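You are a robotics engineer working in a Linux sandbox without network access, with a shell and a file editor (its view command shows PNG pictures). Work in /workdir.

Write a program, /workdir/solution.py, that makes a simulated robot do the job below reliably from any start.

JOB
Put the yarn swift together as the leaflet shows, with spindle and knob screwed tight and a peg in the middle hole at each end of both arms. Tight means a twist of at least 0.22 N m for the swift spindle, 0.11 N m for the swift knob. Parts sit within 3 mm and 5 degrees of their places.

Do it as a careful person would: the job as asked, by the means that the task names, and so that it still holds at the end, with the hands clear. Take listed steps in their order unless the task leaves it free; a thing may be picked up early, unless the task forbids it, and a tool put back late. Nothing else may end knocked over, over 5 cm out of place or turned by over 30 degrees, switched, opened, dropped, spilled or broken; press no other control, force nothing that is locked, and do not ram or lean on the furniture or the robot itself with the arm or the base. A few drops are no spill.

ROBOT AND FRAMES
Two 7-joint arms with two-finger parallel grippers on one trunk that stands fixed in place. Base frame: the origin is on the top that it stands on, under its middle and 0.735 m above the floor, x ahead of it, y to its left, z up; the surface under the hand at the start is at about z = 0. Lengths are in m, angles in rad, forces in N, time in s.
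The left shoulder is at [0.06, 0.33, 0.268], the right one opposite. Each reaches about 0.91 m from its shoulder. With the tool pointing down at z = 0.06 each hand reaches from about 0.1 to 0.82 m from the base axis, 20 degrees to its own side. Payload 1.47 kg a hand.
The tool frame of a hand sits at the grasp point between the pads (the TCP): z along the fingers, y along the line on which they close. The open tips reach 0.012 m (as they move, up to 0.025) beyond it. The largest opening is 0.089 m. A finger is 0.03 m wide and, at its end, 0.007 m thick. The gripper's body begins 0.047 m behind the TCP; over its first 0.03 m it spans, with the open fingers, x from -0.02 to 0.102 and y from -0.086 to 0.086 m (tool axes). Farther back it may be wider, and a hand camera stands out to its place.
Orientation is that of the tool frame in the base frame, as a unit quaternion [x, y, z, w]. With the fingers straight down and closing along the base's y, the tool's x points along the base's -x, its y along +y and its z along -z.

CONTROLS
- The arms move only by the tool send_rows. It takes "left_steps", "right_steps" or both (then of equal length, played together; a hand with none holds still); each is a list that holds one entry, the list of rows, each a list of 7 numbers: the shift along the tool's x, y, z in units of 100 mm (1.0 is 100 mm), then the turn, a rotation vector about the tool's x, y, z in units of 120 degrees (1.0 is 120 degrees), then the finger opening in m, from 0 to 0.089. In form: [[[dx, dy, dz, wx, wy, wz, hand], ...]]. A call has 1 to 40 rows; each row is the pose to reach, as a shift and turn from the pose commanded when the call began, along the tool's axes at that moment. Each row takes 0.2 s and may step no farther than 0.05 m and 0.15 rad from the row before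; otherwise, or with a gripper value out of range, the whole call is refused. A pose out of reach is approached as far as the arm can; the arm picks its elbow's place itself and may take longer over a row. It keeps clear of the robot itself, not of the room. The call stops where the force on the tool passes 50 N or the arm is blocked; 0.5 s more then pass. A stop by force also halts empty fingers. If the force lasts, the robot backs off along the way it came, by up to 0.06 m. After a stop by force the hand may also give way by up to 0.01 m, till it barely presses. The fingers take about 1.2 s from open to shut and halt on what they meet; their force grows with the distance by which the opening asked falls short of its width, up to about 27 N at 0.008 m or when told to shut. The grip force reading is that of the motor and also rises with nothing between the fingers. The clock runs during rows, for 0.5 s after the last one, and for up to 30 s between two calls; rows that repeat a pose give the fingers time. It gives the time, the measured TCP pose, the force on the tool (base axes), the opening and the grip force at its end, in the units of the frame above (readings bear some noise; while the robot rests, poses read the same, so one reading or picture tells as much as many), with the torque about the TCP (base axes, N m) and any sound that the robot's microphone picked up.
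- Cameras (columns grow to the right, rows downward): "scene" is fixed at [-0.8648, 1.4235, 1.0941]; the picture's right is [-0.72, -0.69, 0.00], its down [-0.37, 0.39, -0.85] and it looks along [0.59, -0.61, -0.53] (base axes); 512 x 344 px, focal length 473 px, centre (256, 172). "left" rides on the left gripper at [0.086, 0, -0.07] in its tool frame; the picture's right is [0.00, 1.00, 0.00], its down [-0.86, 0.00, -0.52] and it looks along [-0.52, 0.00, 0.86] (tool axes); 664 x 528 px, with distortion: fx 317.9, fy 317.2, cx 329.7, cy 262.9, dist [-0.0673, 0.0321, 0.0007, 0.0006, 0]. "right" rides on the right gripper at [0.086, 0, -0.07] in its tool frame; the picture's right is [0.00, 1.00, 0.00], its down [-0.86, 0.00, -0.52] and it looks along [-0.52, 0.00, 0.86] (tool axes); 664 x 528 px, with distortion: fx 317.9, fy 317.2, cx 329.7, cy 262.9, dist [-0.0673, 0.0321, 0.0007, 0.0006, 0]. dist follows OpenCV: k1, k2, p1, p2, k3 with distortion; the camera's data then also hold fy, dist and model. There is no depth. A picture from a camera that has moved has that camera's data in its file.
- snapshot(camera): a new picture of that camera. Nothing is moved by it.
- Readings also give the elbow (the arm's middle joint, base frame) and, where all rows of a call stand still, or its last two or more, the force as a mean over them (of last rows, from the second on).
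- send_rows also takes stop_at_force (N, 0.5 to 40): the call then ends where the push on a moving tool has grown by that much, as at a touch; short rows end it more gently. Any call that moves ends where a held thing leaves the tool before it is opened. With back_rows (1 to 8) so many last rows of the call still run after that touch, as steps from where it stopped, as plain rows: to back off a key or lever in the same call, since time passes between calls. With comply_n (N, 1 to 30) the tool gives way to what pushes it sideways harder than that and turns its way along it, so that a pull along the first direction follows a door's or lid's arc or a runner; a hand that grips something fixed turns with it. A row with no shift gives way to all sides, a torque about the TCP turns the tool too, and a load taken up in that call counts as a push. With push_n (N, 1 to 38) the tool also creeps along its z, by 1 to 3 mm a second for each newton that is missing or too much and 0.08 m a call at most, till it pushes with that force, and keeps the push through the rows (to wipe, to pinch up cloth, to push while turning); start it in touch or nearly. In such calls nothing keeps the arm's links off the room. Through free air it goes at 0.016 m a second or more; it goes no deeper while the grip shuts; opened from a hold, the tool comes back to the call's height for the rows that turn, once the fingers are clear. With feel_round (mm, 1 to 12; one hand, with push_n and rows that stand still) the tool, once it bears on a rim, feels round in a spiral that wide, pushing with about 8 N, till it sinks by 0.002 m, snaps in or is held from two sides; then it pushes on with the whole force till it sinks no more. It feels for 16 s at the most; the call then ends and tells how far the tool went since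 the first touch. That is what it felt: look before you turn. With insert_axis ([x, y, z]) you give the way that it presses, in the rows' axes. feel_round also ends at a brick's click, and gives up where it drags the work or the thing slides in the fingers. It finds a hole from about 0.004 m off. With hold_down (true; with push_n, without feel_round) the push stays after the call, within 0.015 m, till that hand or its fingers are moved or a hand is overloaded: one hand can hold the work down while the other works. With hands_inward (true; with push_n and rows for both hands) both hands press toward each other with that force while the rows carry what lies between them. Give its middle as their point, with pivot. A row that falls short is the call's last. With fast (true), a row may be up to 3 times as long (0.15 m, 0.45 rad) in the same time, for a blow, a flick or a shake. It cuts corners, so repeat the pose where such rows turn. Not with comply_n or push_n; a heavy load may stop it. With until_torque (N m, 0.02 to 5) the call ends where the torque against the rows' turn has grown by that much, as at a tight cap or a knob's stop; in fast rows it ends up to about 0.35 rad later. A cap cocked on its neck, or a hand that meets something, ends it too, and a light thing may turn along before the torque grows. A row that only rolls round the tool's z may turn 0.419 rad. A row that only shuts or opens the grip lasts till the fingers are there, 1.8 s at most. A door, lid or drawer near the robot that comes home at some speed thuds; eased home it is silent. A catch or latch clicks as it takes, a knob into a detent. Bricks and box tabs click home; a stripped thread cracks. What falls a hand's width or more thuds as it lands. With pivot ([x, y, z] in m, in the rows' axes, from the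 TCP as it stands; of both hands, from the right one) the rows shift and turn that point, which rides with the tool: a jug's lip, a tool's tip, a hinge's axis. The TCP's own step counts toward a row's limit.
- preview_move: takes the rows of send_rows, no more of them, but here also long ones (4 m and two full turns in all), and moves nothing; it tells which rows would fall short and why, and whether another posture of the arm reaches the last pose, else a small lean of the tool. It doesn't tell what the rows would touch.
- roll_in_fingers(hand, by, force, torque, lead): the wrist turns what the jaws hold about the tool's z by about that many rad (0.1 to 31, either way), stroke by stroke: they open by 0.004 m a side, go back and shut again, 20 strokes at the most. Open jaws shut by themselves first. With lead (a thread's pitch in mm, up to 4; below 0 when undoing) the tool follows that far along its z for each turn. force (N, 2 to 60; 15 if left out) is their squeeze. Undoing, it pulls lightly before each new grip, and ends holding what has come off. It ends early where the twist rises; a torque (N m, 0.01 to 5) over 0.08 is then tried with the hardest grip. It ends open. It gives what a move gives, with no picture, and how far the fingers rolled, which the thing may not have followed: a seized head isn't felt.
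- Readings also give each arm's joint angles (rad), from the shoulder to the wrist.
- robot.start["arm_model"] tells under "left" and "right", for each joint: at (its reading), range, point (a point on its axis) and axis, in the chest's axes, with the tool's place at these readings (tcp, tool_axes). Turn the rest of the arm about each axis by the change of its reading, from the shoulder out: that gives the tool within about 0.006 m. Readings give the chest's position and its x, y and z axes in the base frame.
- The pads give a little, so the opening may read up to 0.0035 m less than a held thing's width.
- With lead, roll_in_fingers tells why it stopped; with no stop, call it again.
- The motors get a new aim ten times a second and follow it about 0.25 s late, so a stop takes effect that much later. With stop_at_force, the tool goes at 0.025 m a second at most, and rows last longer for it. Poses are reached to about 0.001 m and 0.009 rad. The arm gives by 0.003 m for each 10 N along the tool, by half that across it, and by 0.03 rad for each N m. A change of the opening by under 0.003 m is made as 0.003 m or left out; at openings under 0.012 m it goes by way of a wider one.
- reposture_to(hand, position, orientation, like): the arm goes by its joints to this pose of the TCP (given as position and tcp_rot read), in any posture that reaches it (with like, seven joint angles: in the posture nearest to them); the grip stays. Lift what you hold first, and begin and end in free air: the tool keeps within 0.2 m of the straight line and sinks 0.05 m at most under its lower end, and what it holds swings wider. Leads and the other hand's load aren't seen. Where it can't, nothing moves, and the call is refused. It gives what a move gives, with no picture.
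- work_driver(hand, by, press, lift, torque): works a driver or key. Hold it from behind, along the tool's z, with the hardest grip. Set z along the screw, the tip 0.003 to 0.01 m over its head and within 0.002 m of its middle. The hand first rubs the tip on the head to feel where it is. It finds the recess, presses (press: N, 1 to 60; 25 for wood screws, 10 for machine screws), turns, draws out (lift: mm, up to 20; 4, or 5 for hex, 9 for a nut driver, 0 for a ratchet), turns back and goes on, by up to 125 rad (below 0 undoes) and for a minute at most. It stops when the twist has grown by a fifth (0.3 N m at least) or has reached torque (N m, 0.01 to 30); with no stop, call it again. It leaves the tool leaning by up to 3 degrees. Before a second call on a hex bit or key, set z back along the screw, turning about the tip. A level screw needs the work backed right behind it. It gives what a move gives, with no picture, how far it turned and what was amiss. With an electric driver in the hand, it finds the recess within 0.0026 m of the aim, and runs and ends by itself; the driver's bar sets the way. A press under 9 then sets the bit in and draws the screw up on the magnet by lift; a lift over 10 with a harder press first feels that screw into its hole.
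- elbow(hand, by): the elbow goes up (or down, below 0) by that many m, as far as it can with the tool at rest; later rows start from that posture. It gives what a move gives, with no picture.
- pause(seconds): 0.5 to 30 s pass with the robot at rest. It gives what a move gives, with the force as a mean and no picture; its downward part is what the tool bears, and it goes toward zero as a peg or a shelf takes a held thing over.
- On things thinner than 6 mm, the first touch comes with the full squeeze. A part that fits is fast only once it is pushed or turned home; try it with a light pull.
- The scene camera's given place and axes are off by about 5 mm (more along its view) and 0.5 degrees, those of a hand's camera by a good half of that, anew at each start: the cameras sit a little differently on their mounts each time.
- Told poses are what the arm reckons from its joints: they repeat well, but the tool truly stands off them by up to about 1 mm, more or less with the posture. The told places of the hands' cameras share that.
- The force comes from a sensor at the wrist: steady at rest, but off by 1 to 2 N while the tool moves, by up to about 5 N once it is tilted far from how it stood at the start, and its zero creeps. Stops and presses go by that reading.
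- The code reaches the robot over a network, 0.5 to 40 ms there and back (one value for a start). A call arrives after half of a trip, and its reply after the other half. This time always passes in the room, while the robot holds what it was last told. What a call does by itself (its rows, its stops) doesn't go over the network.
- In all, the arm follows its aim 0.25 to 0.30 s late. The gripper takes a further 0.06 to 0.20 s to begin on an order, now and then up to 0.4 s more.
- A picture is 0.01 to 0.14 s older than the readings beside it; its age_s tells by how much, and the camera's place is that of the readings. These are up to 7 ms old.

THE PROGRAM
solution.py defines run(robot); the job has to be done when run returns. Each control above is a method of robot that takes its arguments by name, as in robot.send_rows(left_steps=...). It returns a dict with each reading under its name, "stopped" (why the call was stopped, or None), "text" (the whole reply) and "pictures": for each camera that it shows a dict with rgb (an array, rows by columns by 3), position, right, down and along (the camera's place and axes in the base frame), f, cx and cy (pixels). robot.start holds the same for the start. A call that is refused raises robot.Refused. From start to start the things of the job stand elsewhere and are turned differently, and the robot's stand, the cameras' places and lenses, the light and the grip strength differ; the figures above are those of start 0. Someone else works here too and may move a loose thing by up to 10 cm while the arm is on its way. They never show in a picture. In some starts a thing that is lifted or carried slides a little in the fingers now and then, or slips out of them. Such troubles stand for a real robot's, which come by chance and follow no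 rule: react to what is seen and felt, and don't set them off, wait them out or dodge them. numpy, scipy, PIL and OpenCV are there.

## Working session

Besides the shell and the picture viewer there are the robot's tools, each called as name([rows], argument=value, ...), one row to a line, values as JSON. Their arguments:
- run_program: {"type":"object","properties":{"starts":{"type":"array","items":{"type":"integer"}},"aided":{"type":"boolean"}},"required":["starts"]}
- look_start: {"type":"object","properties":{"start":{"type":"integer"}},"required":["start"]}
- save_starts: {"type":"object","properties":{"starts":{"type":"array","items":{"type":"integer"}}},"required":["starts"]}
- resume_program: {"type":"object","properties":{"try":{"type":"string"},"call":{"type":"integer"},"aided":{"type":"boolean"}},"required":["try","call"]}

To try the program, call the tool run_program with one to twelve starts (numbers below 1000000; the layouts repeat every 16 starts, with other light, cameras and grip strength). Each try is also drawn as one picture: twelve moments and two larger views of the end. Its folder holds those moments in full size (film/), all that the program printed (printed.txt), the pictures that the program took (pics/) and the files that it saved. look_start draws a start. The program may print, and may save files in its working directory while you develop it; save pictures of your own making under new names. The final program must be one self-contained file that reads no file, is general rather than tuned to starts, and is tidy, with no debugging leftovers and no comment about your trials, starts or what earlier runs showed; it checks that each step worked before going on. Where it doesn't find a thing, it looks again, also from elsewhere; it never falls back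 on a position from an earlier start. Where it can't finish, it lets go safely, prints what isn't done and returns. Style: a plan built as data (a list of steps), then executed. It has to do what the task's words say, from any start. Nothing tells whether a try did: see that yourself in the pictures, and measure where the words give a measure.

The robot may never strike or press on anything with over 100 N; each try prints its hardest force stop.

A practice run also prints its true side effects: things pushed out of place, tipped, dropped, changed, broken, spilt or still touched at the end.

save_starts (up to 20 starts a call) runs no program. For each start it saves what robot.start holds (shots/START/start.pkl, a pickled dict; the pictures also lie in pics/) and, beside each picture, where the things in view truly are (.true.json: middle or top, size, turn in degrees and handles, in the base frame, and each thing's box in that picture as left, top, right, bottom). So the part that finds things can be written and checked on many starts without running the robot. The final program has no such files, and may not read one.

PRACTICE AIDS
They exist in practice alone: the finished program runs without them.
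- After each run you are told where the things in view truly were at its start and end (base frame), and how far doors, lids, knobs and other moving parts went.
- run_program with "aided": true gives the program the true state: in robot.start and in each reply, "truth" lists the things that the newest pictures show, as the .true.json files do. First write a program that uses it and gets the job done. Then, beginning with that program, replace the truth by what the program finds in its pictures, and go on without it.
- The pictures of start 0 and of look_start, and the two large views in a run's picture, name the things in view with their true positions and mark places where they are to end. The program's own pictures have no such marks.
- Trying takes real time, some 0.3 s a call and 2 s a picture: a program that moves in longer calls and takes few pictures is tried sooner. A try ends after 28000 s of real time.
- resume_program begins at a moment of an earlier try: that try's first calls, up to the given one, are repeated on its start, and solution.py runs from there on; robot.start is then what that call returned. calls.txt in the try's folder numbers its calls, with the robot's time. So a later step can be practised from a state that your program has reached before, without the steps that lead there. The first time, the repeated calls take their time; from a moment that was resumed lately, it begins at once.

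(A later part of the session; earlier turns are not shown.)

View /workdir/pics/m_left0.png

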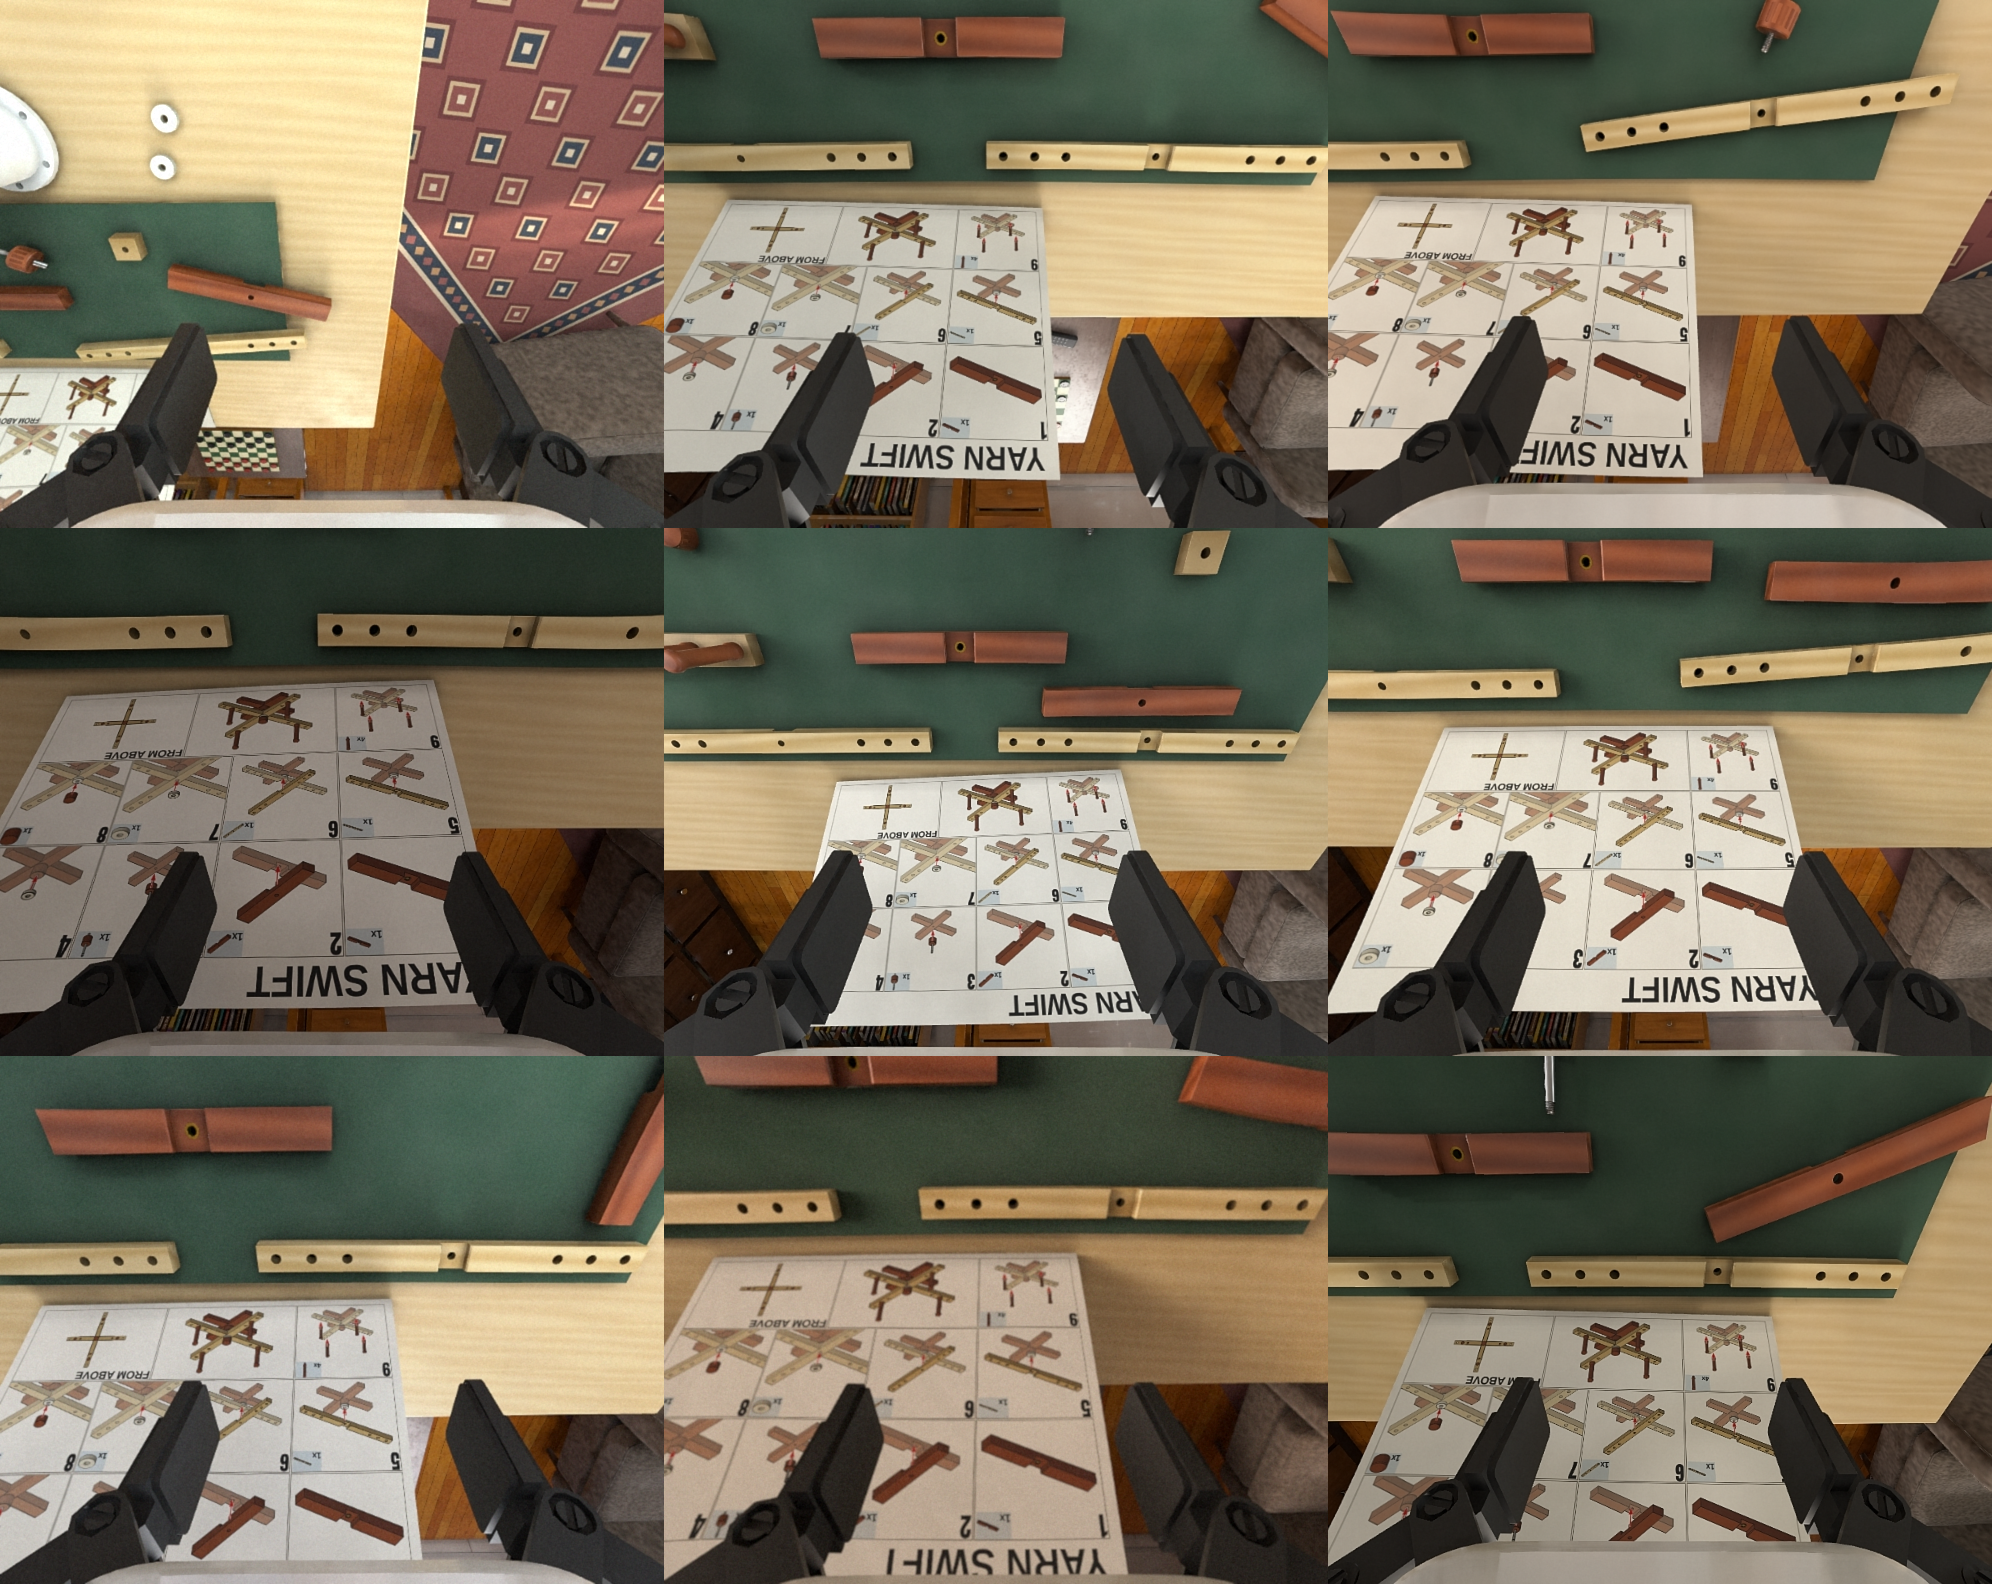

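```bash
cd /workdir; cat > tab.py <<'E'
import json,glob,sys,pickle
for s in range(16):
    T={}
    for cam in ['scene','left','right']:
        for x in json.load(open(f'shots/{s}/pics/000_{cam}.true.json'))['things']:
            T[(x['name'],tuple(x['centre']))]=x
    t=list(T.values())
    d=pickle.load(open(f'shots/{s}/start.pkl','rb'))
    print('---',s,'L',d['left_position'],d['left_tcp_rot'],'R',d['right_position'],d['right_tcp_rot'],'chest',d['chest position'], 'scene',d['pictures']['scene']['position'])
    o=[]
    np_=0
    for x in sorted(t,key=lambda x:x['name']):
        n=x['name'].replace('swift ','').replace('bearing ','').replace('green work ','').replace('yarn ','')
        if n=='peg':
            np_+=1
            if np_>1 and x['tilt']==0: 
                o.append('p%.3f'%x['centre'][1]);continue
        o.append(f"{n}({x['centre'][0]},{x['centre'][1]},{x['centre'][2]} y{x['yaw']:.0f}"+(f" t{x['tilt']}" if x['tilt'] else '')+')')
    print('  '+' '.join(o))
E
python3 tab.py
```

```text
--- 0 L [0.0839, 0.7299, 0.328] [0.0, 1.0, 0.0, 0.001] R [0.4614, 0.0355, 0.269] [0.0, 1.0, 0.0, 0.0] chest [0.0001, 0.0001, 0.2679] scene [-0.8648  1.4235  1.0941]
  ring(0.094,0.521,0.004 y94) ring(0.038,0.538,0.004 y-152) board(0.29,0.2,0.014 y-90) lower foot(0.29,0.2,0.02 y-90) arm(0.394,0.492,0.018 y-84) arm(0.405,-0.045,0.018 y-90 t180) knob(0.232,-0.086,0.021 y-77) peg(0.29,-0.06,0.062 y-90) p-0.108 p-0.156 p-0.204 spindle(0.211,0.286,0.026 y-87 t90) upper foot(0.28,0.614,0.019 y-106 t1) leaflet(0.569,0.268,0.133 y-90)
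--- 1 L [0.4628, 0.0034, 0.332] [0.0, 1.0, 0.0, 0.0] R [0.2476, -0.6837, 0.3482] [0.0, 1.0, 0.0, 0.0] chest [0.0001, -0.0, 0.2679] scene [-0.2971 -0.732   1.3333]
  ring(0.245,0.327,0.013 y41) ring(0.178,0.334,0.009 y-132 t21) board(0.34,-0.05,0.014 y-90) lower foot(0.34,-0.05,0.02 y-90) arm(0.455,0.195,0.018 y-90) arm(0.455,-0.295,0.018 y-90 t180) knob(0.244,-0.331,0.021 y-78) peg(0.34,-0.31,0.062 y-90) p-0.358 p-0.406 p-0.454 spindle(0.214,0.096,0.026 y-78 t90) upper foot(0.35,0.376,0.019 y65 t1) leaflet(0.616,-0.146,0.133 y-92)
--- 2 L [0.4153, 0.3868, 0.326] [0.0, 1.0, 0.001, 0.0] R [0.5018, -0.0046, 0.333] [0.0, 1.0, 0.0, 0.0] chest [0.0, 0.0, 0.268] scene [-0.0124  0.9704  0.8629]
  ring(0.158,0.517,0.013 y-175) ring(0.037,0.532,0.004 y64) board(0.29,0.2,0.014 y-90) lower foot(0.29,0.2,0.02 y-90) arm(0.363,0.5,0.018 y-82) arm(0.405,-0.045,0.018 y-90 t180) peg(0.29,-0.06,0.062 y-90) p-0.108 p-0.156 p-0.204 spindle(0.265,0.505,0.026 y170 t90) upper foot(0.192,0.233,0.02 y-88) leaflet(0.564,0.216,0.133 y-92)
--- 3 L [0.5211, 0.0067, 0.295] [0.0, 1.0, 0.001, 0.001] R [0.3957, -0.3813, 0.3072] [0.0, 1.0, 0.0, 0.0] chest [0.0001, 0.0, 0.268] scene [-0.1131 -0.3083  1.4865]
  ring(0.199,0.237,0.013 y-158) ring(0.185,0.288,0.011 y-176 t31) board(0.34,-0.05,0.014 y-90) lower foot(0.34,-0.05,0.02 y-90) arm(0.455,0.195,0.018 y-90) arm(0.455,-0.295,0.018 y-90 t180) knob(0.26,-0.351,0.021 y46) peg(0.34,-0.31,0.062 y-90) p-0.358 p-0.406 p-0.454 spindle(0.28,0.114,0.026 y-1 t90) upper foot(0.298,0.387,0.018 y-85 t1) leaflet(0.61,-0.085,0.133 y-88)
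--- 4 L [0.3819, 0.0869, 0.3459] [-0.001, 1.0, 0.0, 0.0] R [0.4891, -0.3428, 0.2525] [0.0, 1.0, 0.0, 0.001] chest [0.0001, -0.0, 0.268] scene [-0.0017  0.1488  1.1361]
  ring(0.172,0.353,0.004 y-43) board(0.34,0.05,0.014 y-90) lower foot(0.34,0.05,0.02 y-90) arm(0.455,0.295,0.018 y-90) arm(0.455,-0.195,0.018 y-90 t180) knob(0.232,-0.228,0.021 y-117) peg(0.34,-0.21,0.062 y-90) p-0.258 p-0.306 p-0.354 spindle(0.194,0.178,0.026 y-160 t90) upper foot(0.401,0.27,0.02 y-89) leaflet(0.612,0.068,0.133 y-87)
--- 5 L [0.4623, 0.0218, 0.322] [-0.001, 1.0, 0.0, 0.001] R [0.3609, -0.2899, 0.3533] [0.0, 1.0, 0.0, 0.0] chest [0.0001, 0.0, 0.268] scene [-0.002  -0.9564  0.3889]
  ring(0.259,0.365,0.013 y-84) board(0.34,-0.05,0.014 y-90) lower foot(0.34,-0.05,0.02 y-90) arm(0.426,0.245,0.018 y-85) arm(0.455,-0.295,0.018 y-90 t180) knob(0.245,-0.35,0.021 y-90) peg(0.34,-0.31,0.062 y-90) p-0.358 p-0.406 p-0.454 upper foot(0.355,0.25,0.02 y-90) leaflet(0.608,-0.044,0.133 y-90)
--- 6 L [0.4312, 0.1685, 0.2602] [0.0, 1.0, 0.0, 0.0] R [0.3525, -0.1705, 0.3573] [0.0, 1.0, 0.0, 0.0] chest [0.0001, -0.0001, 0.2678] scene [-0.131   0.0058  1.072 ]
  ring(0.156,0.381,0.004 y-168) ring(0.246,0.382,0.013 y-127) board(0.34,0.05,0.014 y-90) lower foot(0.34,0.05,0.02 y-90) arm(0.455,0.295,0.018 y-90) arm(0.455,-0.195,0.018 y-90 t180) knob(0.227,-0.245,0.021 y-35) peg(0.34,-0.21,0.062 y-90) p-0.258 p-0.306 p-0.354 spindle(0.253,0.245,0.026 y-29 t90) upper foot(0.298,0.448,0.02 y-2) leaflet(0.612,0.031,0.133 y-89)
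--- 7 L [0.4309, 0.169, 0.2805] [0.0, 1.0, 0.0, 0.0] R [0.36, -0.1541, 0.3302] [0.0, 1.0, 0.0, 0.0] chest [0.0, 0.0001, 0.2679] scene [-1.1000e-03 -8.4700e-02  1.1739e+00]
  ring(0.159,0.334,0.013 y66) ring(0.146,0.493,0.013 y48) board(0.29,0.05,0.014 y-90) lower foot(0.29,0.05,0.02 y-90) arm(0.405,0.295,0.018 y-90) arm(0.405,-0.195,0.018 y-90 t180) knob(0.195,-0.25,0.021 y-90) peg(0.29,-0.21,0.062 y-90) p-0.258 p-0.306 p-0.354 spindle(0.187,0.142,0.026 y-40 t90) upper foot(0.322,0.454,0.019 y-99 t1) leaflet(0.56,0.05,0.133 y-90)
--- 8 L [0.4159, 0.2807, 0.2588] [0.001, 1.0, 0.002, -0.001] R [0.3713, -0.1251, 0.3273] [0.0, 1.0, 0.0, 0.0] chest [-0.0, 0.0001, 0.268] scene [-0.0532  0.8719  0.7404]
  ring(0.111,0.545,0.004 y-33) ring(0.226,0.554,0.013 y-36) board(0.34,0.1,0.014 y-90) lower foot(0.34,0.1,0.02 y-90) arm(0.455,0.345,0.018 y-90) arm(0.455,-0.145,0.018 y-90 t180) knob(0.245,-0.2,0.021 y-90) peg(0.34,-0.16,0.062 y-90) p-0.208 p-0.256 p-0.304 spindle(0.268,0.196,0.026 y-7 t90) upper foot(0.358,0.443,0.02 y113) leaflet(0.609,0.208,0.133 y-91)
--- 9 L [0.3393, 0.196, 0.341] [-0.001, 1.0, -0.001, 0.0] R [0.4807, -0.1193, 0.257] [0.0, 1.0, 0.0, 0.001] chest [0.0002, 0.0001, 0.268] scene [ 0.0589 -0.0172  1.1755]
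  ring(0.187,0.552,0.012 y65 t39) board(0.34,0.1,0.014 y-90) lower foot(0.34,0.1,0.02 y-90) arm(0.455,0.345,0.018 y-90) arm(0.455,-0.145,0.018 y-90 t180) knob(0.205,-0.187,0.021 y47) peg(0.34,-0.16,0.062 y-90) p-0.208 p-0.256 p-0.304 spindle(0.21,0.281,0.026 y82 t90) upper foot(0.303,0.525,0.019 y-63 t1) leaflet(0.623,0.064,0.133 y-90)
--- 10 L [0.4276, 0.177, 0.2752] [0.001, 1.0, 0.001, 0.0] R [0.3763, -0.1069, 0.3148] [0.0, 1.0, 0.0, 0.0] chest [0.0001, -0.0, 0.268] scene [-0.0851  0.367   1.4661]
  ring(0.21,0.528,0.013 y50) board(0.34,0.15,0.014 y-90) lower foot(0.34,0.15,0.02 y-90) arm(0.455,0.395,0.018 y-90) arm(0.455,-0.095,0.018 y-90 t180) knob(0.275,-0.147,0.021 y-113) peg(0.34,-0.11,0.062 y-90) p-0.158 p-0.206 p-0.254 spindle(0.304,0.42,0.026 y-45 t90) upper foot(0.251,0.202,0.02 y90) leaflet(0.614,0.145,0.133 y-91)
--- 11 L [0.4112, 0.3401, 0.2794] [0.0, 1.0, -0.001, 0.0] R [0.5125, -0.0288, 0.3284] [-0.001, 1.0, 0.0, 0.001] chest [-0.0002, -0.0, 0.2679] scene [-0.3012 -1.2437  1.0734]
  board(0.34,0.15,0.014 y-90) lower foot(0.34,0.15,0.02 y-90) arm(0.455,0.395,0.018 y-90) arm(0.455,-0.095,0.018 y-90 t180) knob(0.245,-0.15,0.021 y-90) peg(0.34,-0.11,0.062 y-90) p-0.158 p-0.206 p-0.254 spindle(0.288,0.228,0.026 y-4 t90) upper foot(0.348,0.569,0.019 y103 t1) leaflet(0.605,0.133,0.133 y-90)
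--- 12 L [0.4618, -0.0136, 0.2704] [0.001, 1.0, 0.001, -0.002] R [0.38, -0.536, 0.3587] [0.0, 1.0, 0.0, 0.001] chest [-0.0001, 0.0001, 0.268] scene [ 0.0282 -0.4621  1.1455]
  ring(0.175,0.173,0.008 y-121 t18) ring(0.127,0.239,0.004 y-175) board(0.34,-0.15,0.014 y-90) lower foot(0.34,-0.15,0.02 y-90) arm(0.43,0.209,0.018 y98) arm(0.455,-0.395,0.018 y-90 t180) knob(0.18,-0.432,0.017 y-91 t27) peg(0.34,-0.41,0.062 y-90) p-0.458 p-0.506 p-0.554 spindle(0.293,0.193,0.026 y8 t90) upper foot(0.214,-0.04,0.019 y130 t1) leaflet(0.614,-0.172,0.133 y-89)
--- 13 L [0.4635, 0.0057, 0.3327] [-0.001, 1.0, 0.0, 0.0] R [0.3608, -0.4331, 0.3286] [0.0, 1.0, 0.001, 0.001] chest [0.0, -0.0001, 0.268] scene [-0.377  -0.9015  1.5748]
  ring(0.208,0.328,0.013 y88) board(0.29,0.0,0.014 y-90) lower foot(0.29,0.0,0.02 y-90) arm(0.351,0.326,0.018 y-90) arm(0.405,-0.245,0.018 y-90 t180) knob(0.195,-0.3,0.021 y-90) peg(0.29,-0.26,0.062 y-90) p-0.308 p-0.356 p-0.404 spindle(0.264,0.323,0.026 y-95 t90) leaflet(0.562,0.025,0.133 y-93)
--- 14 L [0.3302, 0.2111, 0.3594] [0.0, 1.0, 0.0, 0.0] R [0.3759, -0.1077, 0.3515] [-0.001, 1.0, 0.0, 0.0] chest [-0.0002, -0.0001, 0.2682] scene [-0.2525 -0.2502  1.0121]
  ring(0.205,0.59,0.013 y75) board(0.34,0.15,0.014 y-90) lower foot(0.34,0.15,0.02 y-90) arm(0.455,0.395,0.018 y-90) arm(0.455,-0.095,0.018 y-90 t180) knob(0.245,-0.15,0.021 y-90) peg(0.34,-0.11,0.062 y-90) p-0.158 p-0.206 p-0.254 spindle(0.187,0.254,0.017 y-10 t90) upper foot(0.31,0.451,0.02 y142) leaflet(0.613,0.168,0.133 y-91)
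--- 15 L [0.505, 0.0156, 0.2786] [-0.001, 1.0, 0.0, 0.0] R [0.3835, -0.4134, 0.3403] [0.0, 1.0, 0.002, -0.001] chest [0.0001, 0.0001, 0.2679] scene [0.0121 0.0037 1.1249]
  ring(0.059,0.249,0.004 y169) ring(0.24,0.366,0.013 y83) board(0.34,-0.05,0.014 y-90) lower foot(0.34,-0.05,0.02 y-90) arm(0.455,0.195,0.018 y-90) arm(0.455,-0.295,0.018 y-90 t180) knob(0.298,-0.361,0.021 y79) peg(0.34,-0.31,0.062 y-90) p-0.358 p-0.406 p-0.454 spindle(0.233,-0.01,0.026 y3 t90) upper foot(0.354,0.211,0.02 y-73) leaflet(0.608,-0.074,0.133 y-90)
```

```bash
cd /workdir; cat > lib0.py <<'E'
import numpy as np, math
from scipy.spatial.transform import Rotation as Rot
DOWN=np.array([[-1.,0,0],[0,1,0],[0,0,-1]])
def Rz(a): return Rot.from_rotvec([0,0,a]).as_matrix()
def Ry(a): return Rot.from_rotvec([0,a,0]).as_matrix()
def Rx(a): return Rot.from_rotvec([a,0,0]).as_matrix()
class Hand:
    def __init__(s,robot,side):
        s.r=robot;s.side=side;s.last=robot.start
        s.sync(robot.start); s.w=min(0.089,robot.start[side+'_width'])
    def sync(s,rep):
        s.p=np.array(rep[s.side+'_position']);s.R=Rot.from_quat(rep[s.side+'_tcp_rot']).as_matrix()
    def rows(s,p,R,w,step=0.045,astep=0.14):
        d=s.R.T@(np.array(p)-s.p); rv=Rot.from_matrix(s.R.T@R).as_rotvec()
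        n=max(1,math.ceil(np.linalg.norm(d)/step),math.ceil(np.linalg.norm(rv)/astep))
        return [[*(d*k/n/0.1),*(rv*k/n/(2*np.pi/3)),w] for k in range(1,n+1)]
    def go(s,p,R=None,w=None,step=0.045,hold=0,**kw):
        R=s.R if R is None else R; w=s.w if w is None else w
        rows=s.rows(p,R,w,step); rows+= [rows[-1]]*hold
        rows=[[float(x) for x in r] for r in rows]
        rep=s.r.send_rows(**{s.side+'_steps':[rows]},**kw)
        s.w=w; s.last=rep
        if rep['stopped']: print('STOP',rep['stopped']); s.sync(rep)
        else: s.p=np.array(p,float);s.R=R
        return rep
E
cat lib0.py > solution.py; cat >> solution.py <<'E'
def run(robot):
    L=Hand(robot,'left');R=Hand(robot,'right')
    r=R.go([0.40,-0.15,0.30],DOWN)
    print(r['text']); print(list(r['pictures']))
    r=L.go([0.33,0.35,0.30],DOWN)
    for y in (0.17,0.27,0.37):
        r=L.go([0.45,y,0.22],Ry(-0.3)@DOWN)
        r=robot.snapshot(camera='left')
    print(r['text']); print(list(r['pictures']))
    for p in ([0.30,0.20,0.12],[0.22,0.286,0.11],[0.2,0.48,0.11],[0.28,0.61,0.11],[0.394,0.492,0.11],[0.094,0.521,0.09]):
        L.go([L.p[0],L.p[1],0.2],DOWN)
        L.go([p[0],p[1],0.2],DOWN)
        L.go(p,DOWN)
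        r=robot.snapshot(camera='left')
    L.go([0.2,0.5,0.3])
    for p in ([0.232,-0.086,0.16],[0.25,-0.13,0.2]):
        R.go(p,DOWN)
        r=robot.snapshot(camera='right')
    R.go([0.25,-0.13,0.35],DOWN)
    r=robot.snapshot(camera='right')
E
```

```text
(no output)
```

run_program(starts=[0], aided=true)

```text
start 0: the program ran to its end; ended at 45 s after 39 calls; force stops 0; side effects: none; picture: runs/002_start0/film.png
truly, at the start (base frame, m): upper swift foot middle [0.28, 0.614, 0.019], turned -106.0 degrees; bearing ring middle [0.094, 0.521, 0.004], turned 94.0 degrees; bearing ring middle [0.038, 0.538, 0.004], turned -152.0 degrees; swift arm middle [0.394, 0.492, 0.018], turned -84.0 degrees; swift arm middle [0.405, -0.045, 0.018], turned -90.0 degrees; swift peg middle [0.29, -0.06, 0.062], turned -90.0 degrees; swift peg middle [0.29, -0.108, 0.062], turned -90.0 degrees; swift peg middle [0.29, -0.156, 0.062], turned -90.0 degrees; swift peg middle [0.29, -0.204, 0.062], turned -90.0 degrees; swift spindle middle [0.211, 0.286, 0.026], turned -87.0 degrees; swift knob middle [0.232, -0.086, 0.021], turned -77.0 degrees; yarn swift leaflet middle [0.569, 0.268, 0.133], turned -90.0 degrees; lower swift foot middle [0.29, 0.2, 0.02], turned -90.0 degrees; green work board middle [0.29, 0.2, 0.014], turned -90.0 degrees
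truly, at the end (base frame, m): upper swift foot middle [0.28, 0.614, 0.019], turned -106.0 degrees; bearing ring middle [0.094, 0.521, 0.004], turned 94.0 degrees; bearing ring middle [0.038, 0.538, 0.004], turned -152.0 degrees; swift arm middle [0.394, 0.492, 0.018], turned -84.0 degrees; swift arm middle [0.405, -0.045, 0.018], turned -90.0 degrees; swift peg middle [0.29, -0.06, 0.062], turned -90.0 degrees; swift peg middle [0.29, -0.108, 0.062], turned -90.0 degrees; swift peg middle [0.29, -0.156, 0.062], turned -90.0 degrees; swift peg middle [0.29, -0.204, 0.062], turned -90.0 degrees; swift spindle middle [0.211, 0.286, 0.026], turned -87.0 degrees; swift knob middle [0.232, -0.086, 0.021], turned -77.0 degrees; lower swift foot middle [0.29, 0.2, 0.02], turned -90.0 degrees; green work board middle [0.29, 0.2, 0.014], turned -90.0 degrees; yarn swift leaflet middle [0.569, 0.268, 0.133], turned -90.0 degrees
time: 2.4
left_position: [0.0838, 0.7299, 0.328]
left_tcp_rot: [0.0, 1.0, 0.0, 0.001]
left_wrist_force: [0.1, -0.1, -0.1]
left_ft_torque: [0.02, 0.0, 0.0]
left_width: 0.0888
left_finger_force: 0.0
left_joint angles: [-1.414, -0.267, -0.084, 2.03, -0.021, 1.379, 1.651]
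left_elbow: [0.051, 0.304, 0.5641]
right_position: [0.4004, -0.1494, 0.3]
right_tcp_rot: [0.0, 1.0, 0.0, 0.0]
right_wrist_force: [-0.1, 0.3, -0.2]
right_ft_torque: [-0.04, -0.02, 0.0]
right_width: 0.0888
right_finger_force: 0.0
right_joint angles: [0.501, -0.316, -0.01, 2.155, -0.003, 1.304, -2.651]
right_elbow: [0.024, -0.35, 0.563]
right joints allow a turn about the tool's z of: [6.283, -0.524]
chest position: [0.0001, 0.0001, 0.2679]
chest axes: [[1.0, 0.0, 0.0], [0.0, 1.0, 0.0], [0.0, 0.0, 1.0]]
[]
taken
['left']
```

```bash
cd /workdir; ls runs/002_start0 runs/002_start0/pics; cat runs/002_start0/calls.txt | head -20; cat > mont.py <<'E'
import sys
from PIL import Image
def mont(files,out,cols=3,scale=1.0,rot=False):
    ims=[Image.open(f).convert('RGB') for f in files]
    if rot: ims=[i.rotate(180) for i in ims]
    w=int(max(i.width for i in ims)*scale);h=int(max(i.height for i in ims)*scale)
    rows=(len(ims)+cols-1)//cols
    W=Image.new('RGB',(w*cols,h*rows))
    for k,i in enumerate(ims):
        W.paste(i.resize((int(i.width*scale),int(i.height*scale)),Image.LANCZOS),(w*(k%cols),h*(k//cols)))
    W.save(out)
if __name__=='__main__':
    mont(sys.argv[4:],sys.argv[1],int(sys.argv[2]),float(sys.argv[3]))
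E
```

```text
runs/002_start0:
calls.txt
film
film.png
pics
printed.txt
solution.py

runs/002_start0/pics:
000_left.json
000_left.png
000_right.json
000_right.png
000_scene.json
000_scene.png
005_left.json
005_left.png
007_left.json
007_left.png
010_left.json
010_left.png
014_left.json
014_left.png
019_left.json
019_left.png
024_left.json
024_left.png
029_left.json
029_left.png
034_left.json
034_left.png
038_left.json
038_left.png
042_right.json
042_right.png
044_right.json
044_right.png
046_right.json
046_right.png
1 2.4 s send_rows
2 6.0 s send_rows
3 7.8 s send_rows
4 7.8 s snapshot
5 9.8 s send_rows
6 9.9 s snapshot
7 11.1 s send_rows
8 11.1 s snapshot
9 13.1 s send_rows
10 15.0 s send_rows
11 16.0 s send_rows
12 16.0 s snapshot
13 17.0 s send_rows
14 18.4 s send_rows
15 19.9 s send_rows
16 19.9 s snapshot
17 21.1 s send_rows
18 23.0 s send_rows
19 24.3 s send_rows
20 24.3 s snapshot
```

```bash
cd /workdir; python3 -c "
from mont import mont
p='runs/002_start0/pics/'
mont([p+'005_left.png',p+'007_left.png',p+'010_left.png'],'pics/a.png',2,1.5,True)
mont([p+f for f in ['014_left.png','019_left.png','024_left.png','029_left.png','034_left.png','038_left.png','042_right.png','044_right.png','046_right.png']],'pics/b.png',3,1,False)
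"
```

```text
(no output)
```

View /workdir/pics/a.png

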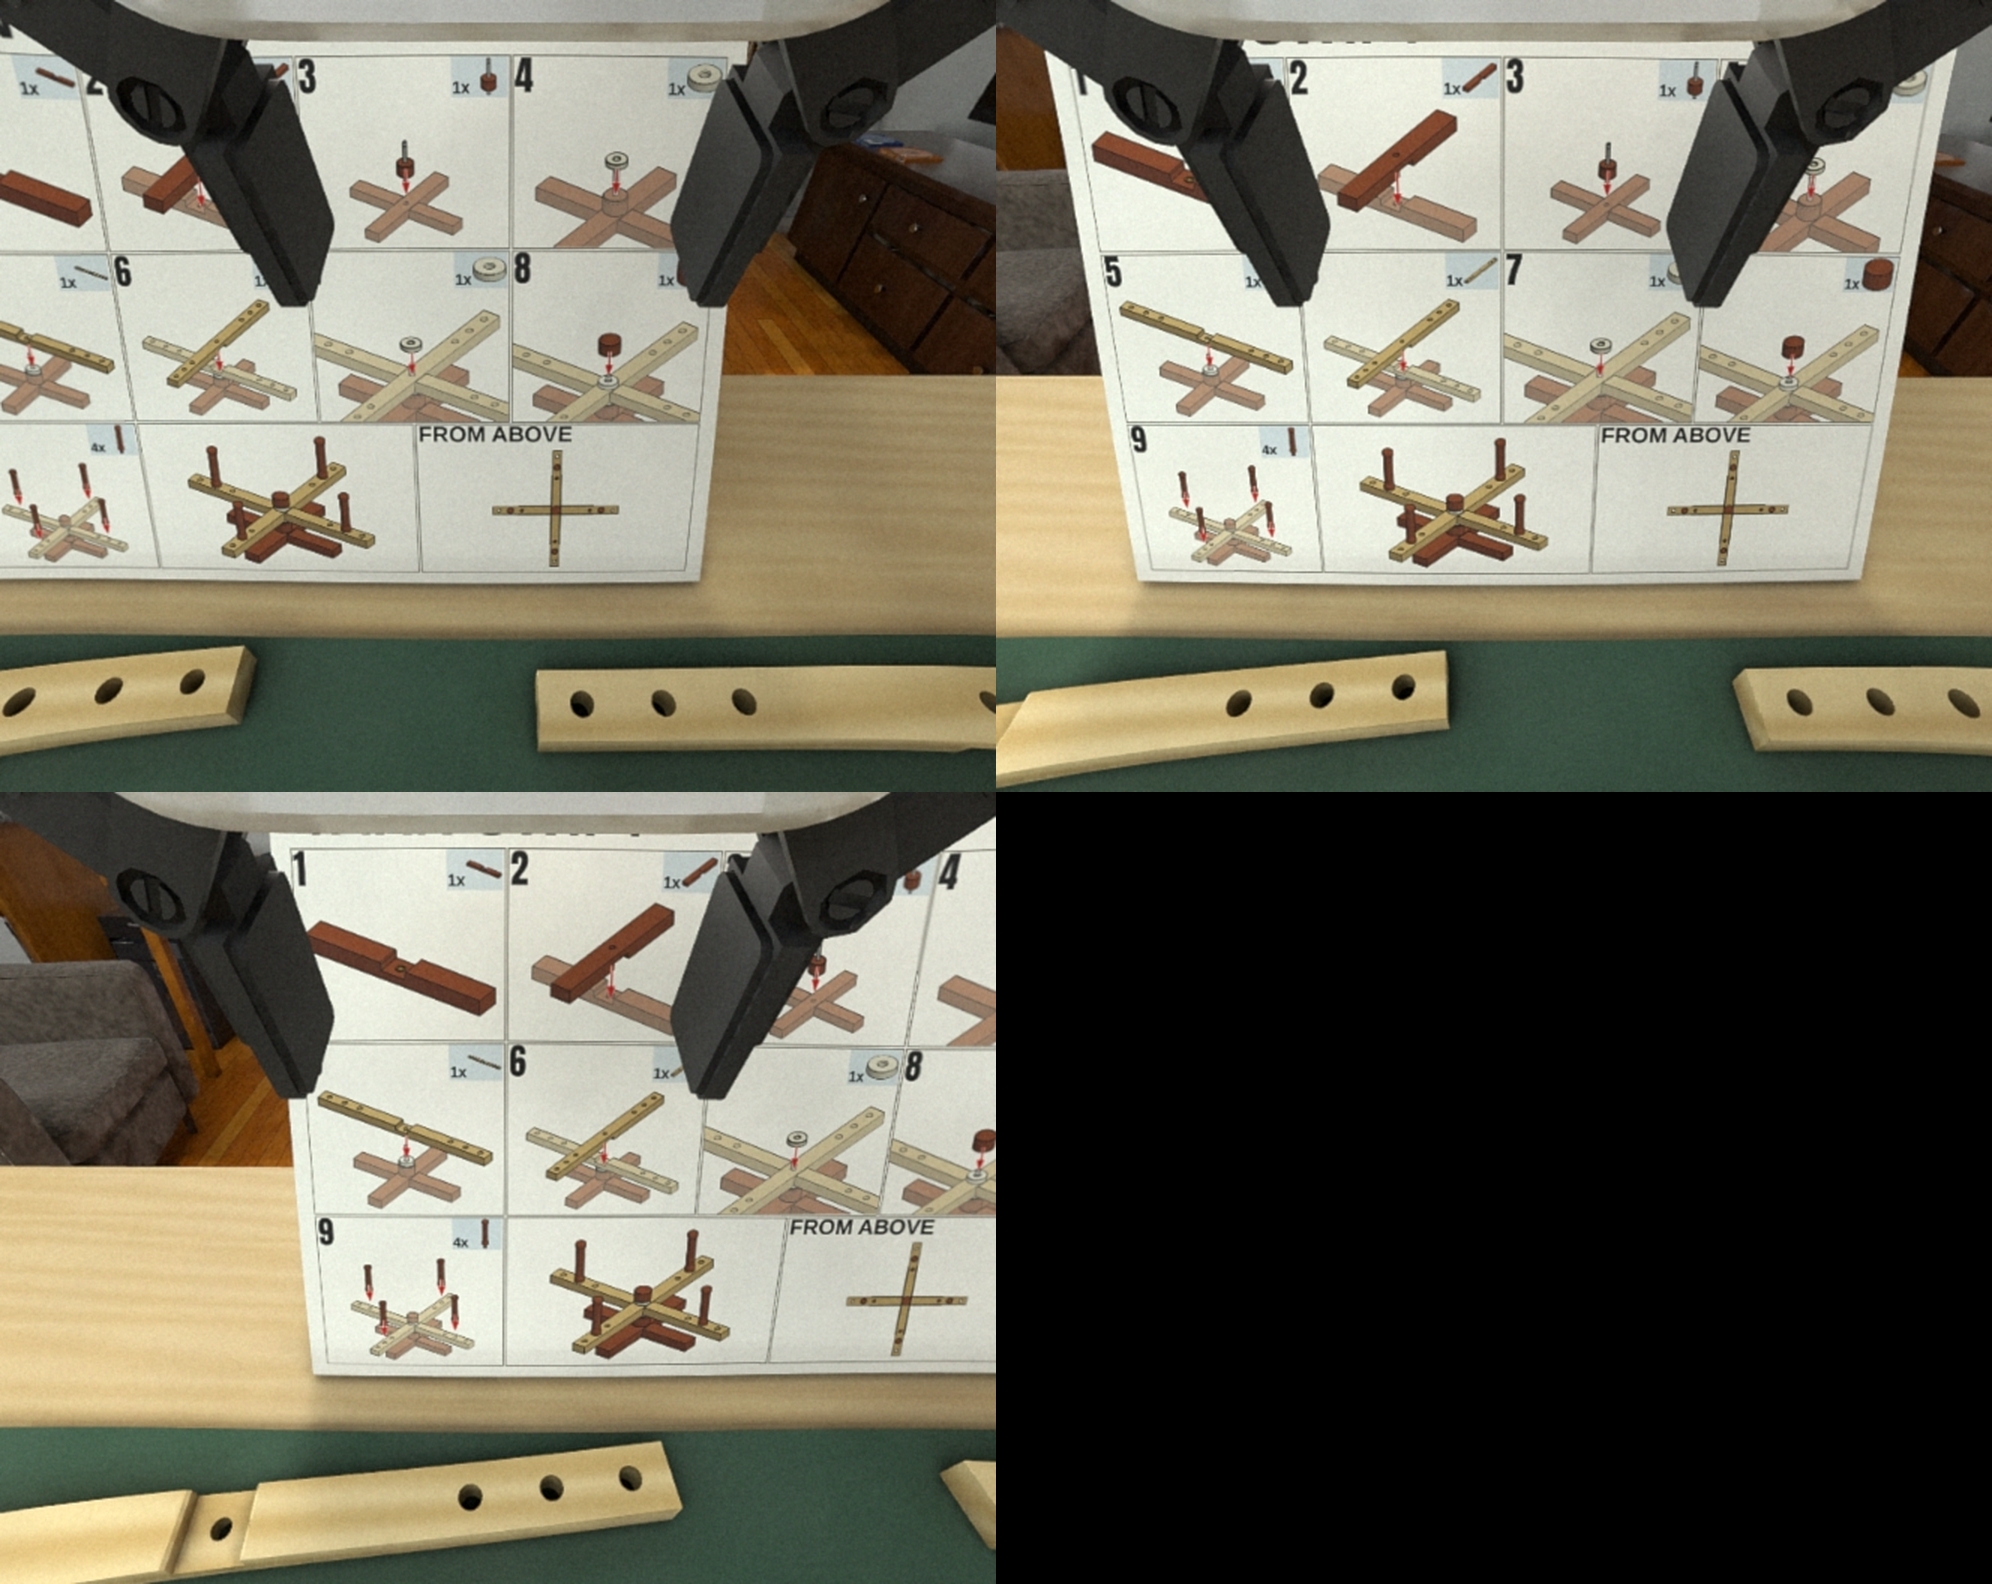

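View /workdir/pics/b.png

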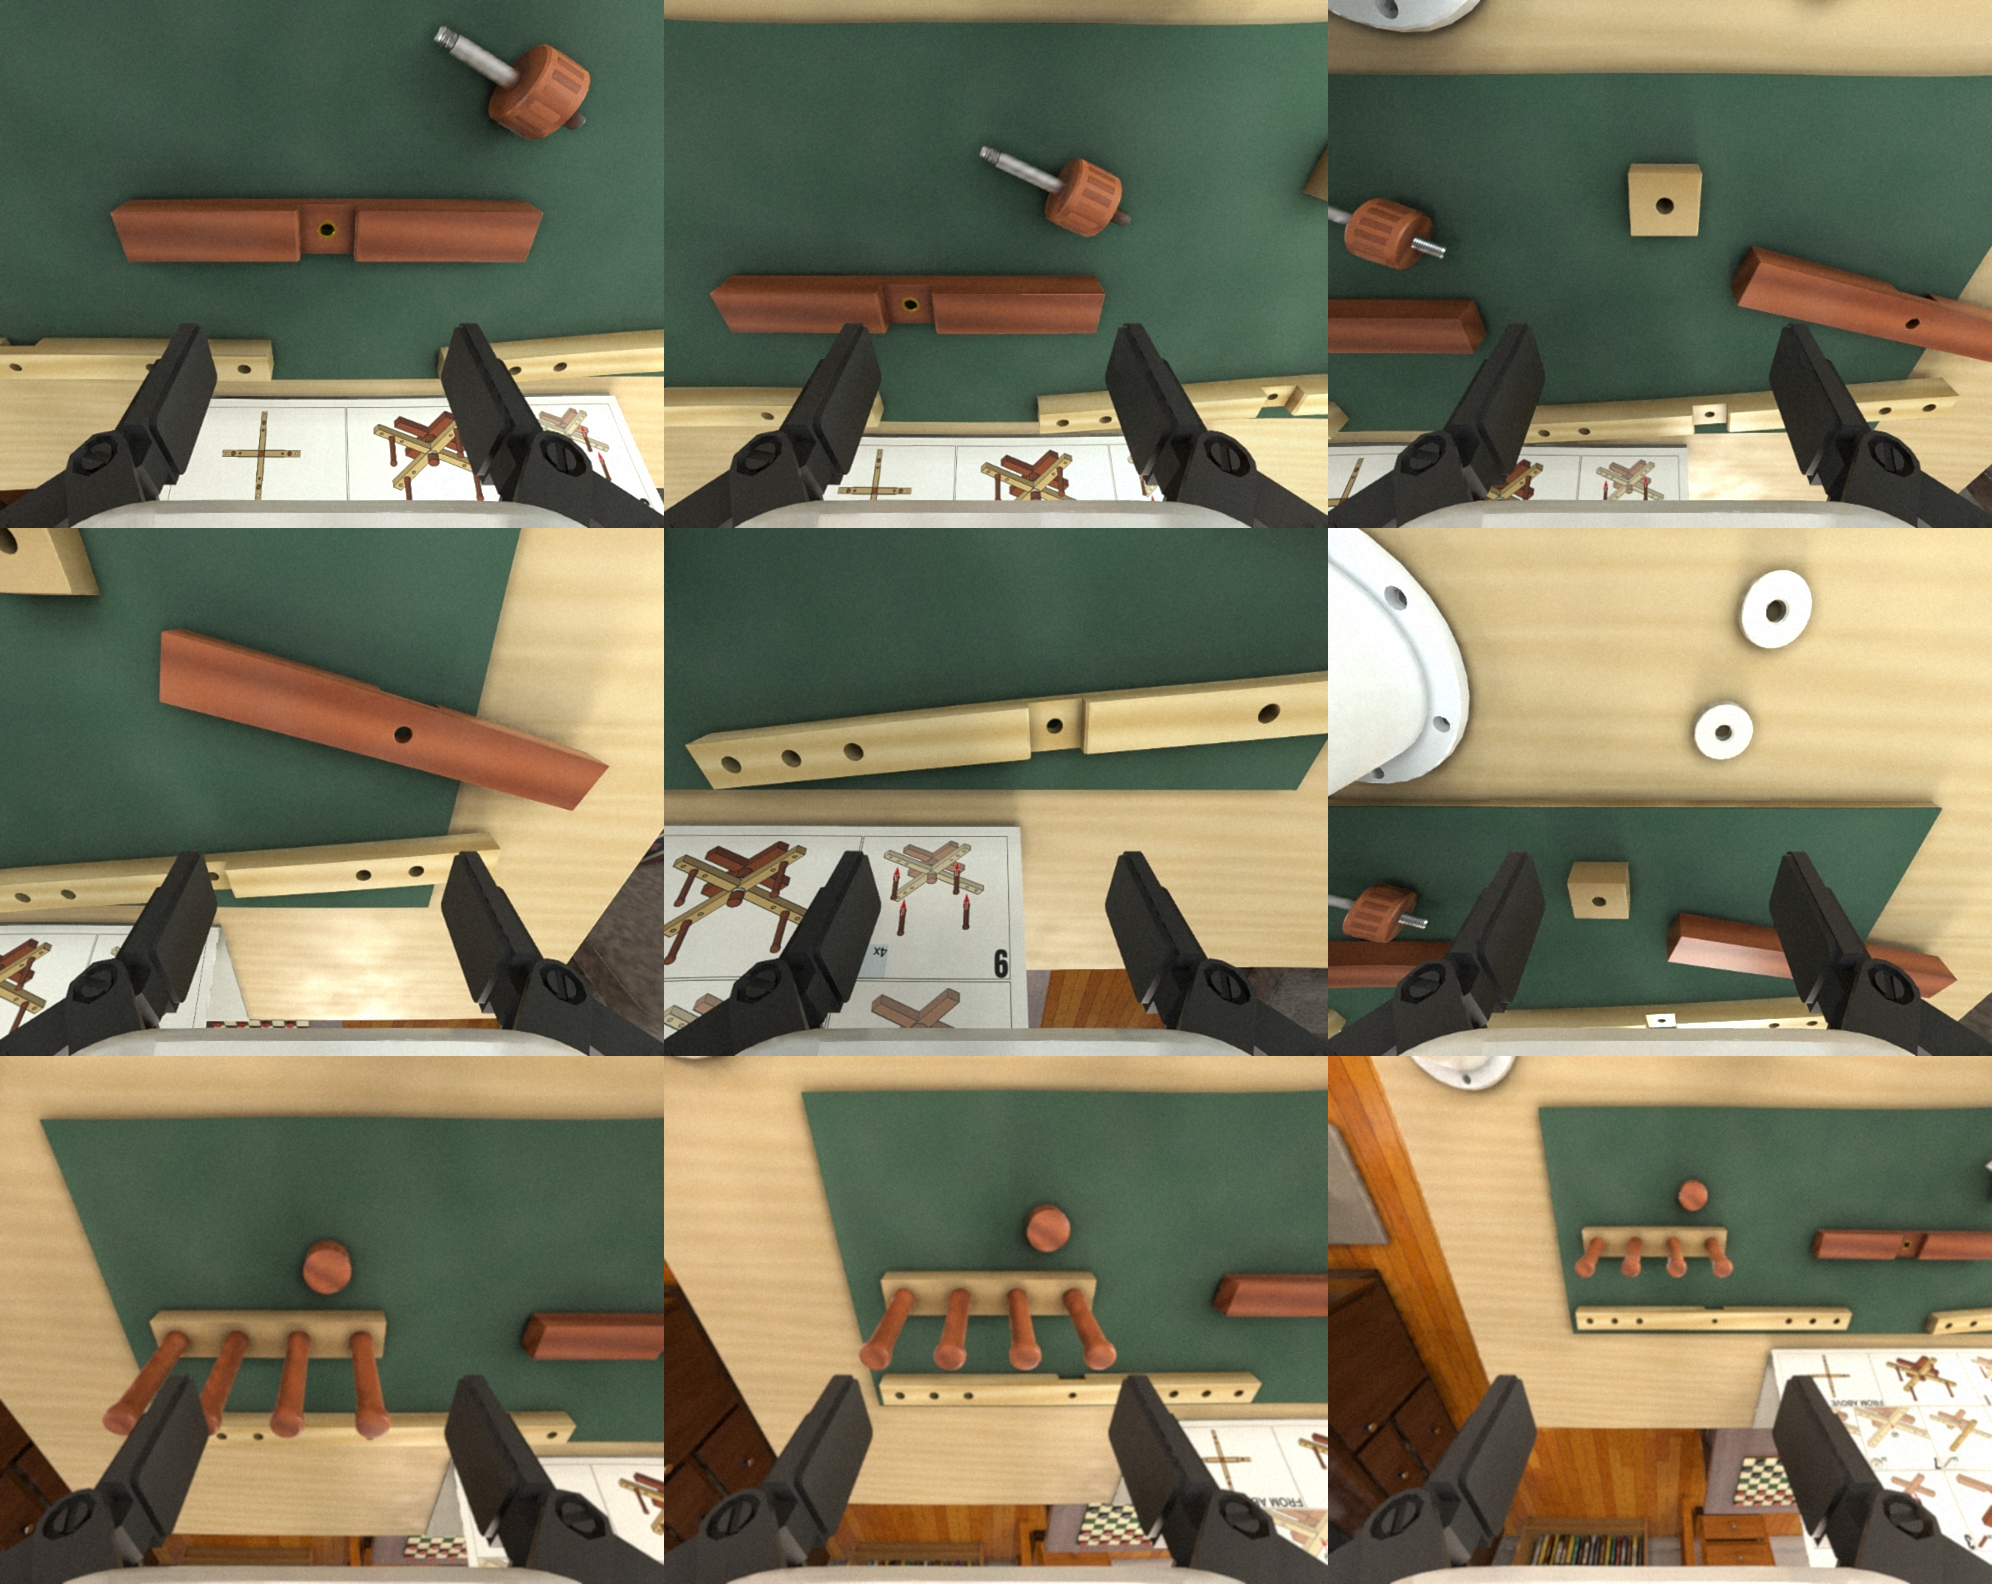

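```bash
cd /workdir; cat lib0.py > solution.py; cat >> solution.py <<'E'
import pickle
SH=[]
def snap(robot,side,tag):
    r=robot.snapshot(camera=side); SH.append((tag,side,r['pictures'][side],H[side].last[side+'_position'],H[side].last[side+'_tcp_rot'],H[side].p.copy(),H[side].R.copy())); return r
H={}
def run(robot):
    L=Hand(robot,'left');R=Hand(robot,'right');H.update(left=L,right=R)
    R.go([0.40,-0.25,0.30],DOWN)
    def pv(h,p,Rm):
        rows=h.rows(p,Rm,0.05,step=0.2,astep=0.5)
        r=robot.preview_move(**{h.side+'_steps':[[[float(x) for x in r] for r in rows]]})
        print('PV',h.side,p,{k:v for k,v in r.items()})
    pv(R,[0.059,0.249,0.02],DOWN)
    pv(R,[0.3,0.1,0.02],DOWN)
    pv(L,[0.038,0.538,0.02],DOWN)
    pv(L,[0.094,0.521,0.02],DOWN)
    pv(L,[0.094,0.521,0.02],Rz(3.1)@DOWN)
    # finger reach
    L.go([0.36,0.45,0.2],DOWN)
    L.go([0.35,0.12,0.15],DOWN)
    for w in (0.089,0.07,0.05,0.04,0.03,0.02,0.01,0.0):
        L.go([0.35,0.12,0.045],DOWN,w=w,hold=4)
        r=L.go([0.35,0.12,0.015],DOWN,step=0.002,stop_at_force=3)
        print(w,r['left_position'],r['left_width'],r['left_wrist_force'],r['time'])
        if w==0.05: print(r['text'])
        L.go([0.35,0.12,0.045],DOWN)
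        if w in (0.089,0.03,0.0): snap(robot,'left','finger%g'%w)
    L.go([0.35,0.12,0.12],DOWN,w=0.089)
    def look(h,t,yaw,tilt,dist,tag):
        Rm=Rz(yaw)@Ry(tilt)@DOWN
        along=Rm@np.array([-0.52,0,0.86]); along/=np.linalg.norm(along)
        cam=np.array(t)-along*dist
        p=cam-Rm@np.array([0.086,0,-0.07])
        h.go(p,Rm,hold=1); snap(robot,h.side,tag)
    for yaw in (0,0.8,-0.8,-1.6):
        look(L,[0.29,0.2,0.025],yaw,0,0.16,'foot')
    look(L,[0.29,0.2,0.025],-0.8,0.54,0.17,'foot')
    look(L,[0.29,0.2,0.025],0,0.54,0.17,'foot')
    look(L,[0.29,0.2,0.025],0,0.0,0.3,'foot')
    look(L,[0.29,0.2,0.025],0,0.4,0.3,'foot')
    look(L,[0.29,0.2,0.025],-1.2,0.0,0.3,'foot')
    look(L,[0.211,0.286,0.026],-1.2,0.0,0.2,'spindle')
    look(L,[0.211,0.286,0.026],-1.2,0.54,0.15,'spindle')
    look(L,[0.211,0.286,0.026],-0.6,0.3,0.15,'spindle')
    L.go([0.3,0.35,0.2],DOWN)
    look(L,[0.394,0.492,0.027],0,0.54,0.15,'arm')
    look(L,[0.394,0.492,0.027],0,0.3,0.3,'arm')
    look(L,[0.394,0.492,0.027],1.2,0.0,0.25,'arm')
    look(L,[0.28,0.614,0.027],1.2,0.54,0.16,'ufoot')
    look(L,[0.094,0.521,0.008],1.2,0.0,0.25,'ring')
    look(L,[0.094,0.521,0.008],1.2,0.54,0.15,'ring')
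    L.go([0.2,0.55,0.3],DOWN)
    R.go([0.25,-0.13,0.25],DOWN)
    look(R,[0.29,-0.13,0.06],0,0,0.25,'pegs')
    look(R,[0.29,-0.13,0.06],0,-0.5,0.22,'pegs')
    look(R,[0.29,-0.13,0.06],0.6,0,0.25,'pegs')
    look(R,[0.29,-0.13,0.06],1.2,0.4,0.28,'pegs')
    pickle.dump(SH,open('shots_a.pkl','wb'))
E
```

```text
(no output)
```

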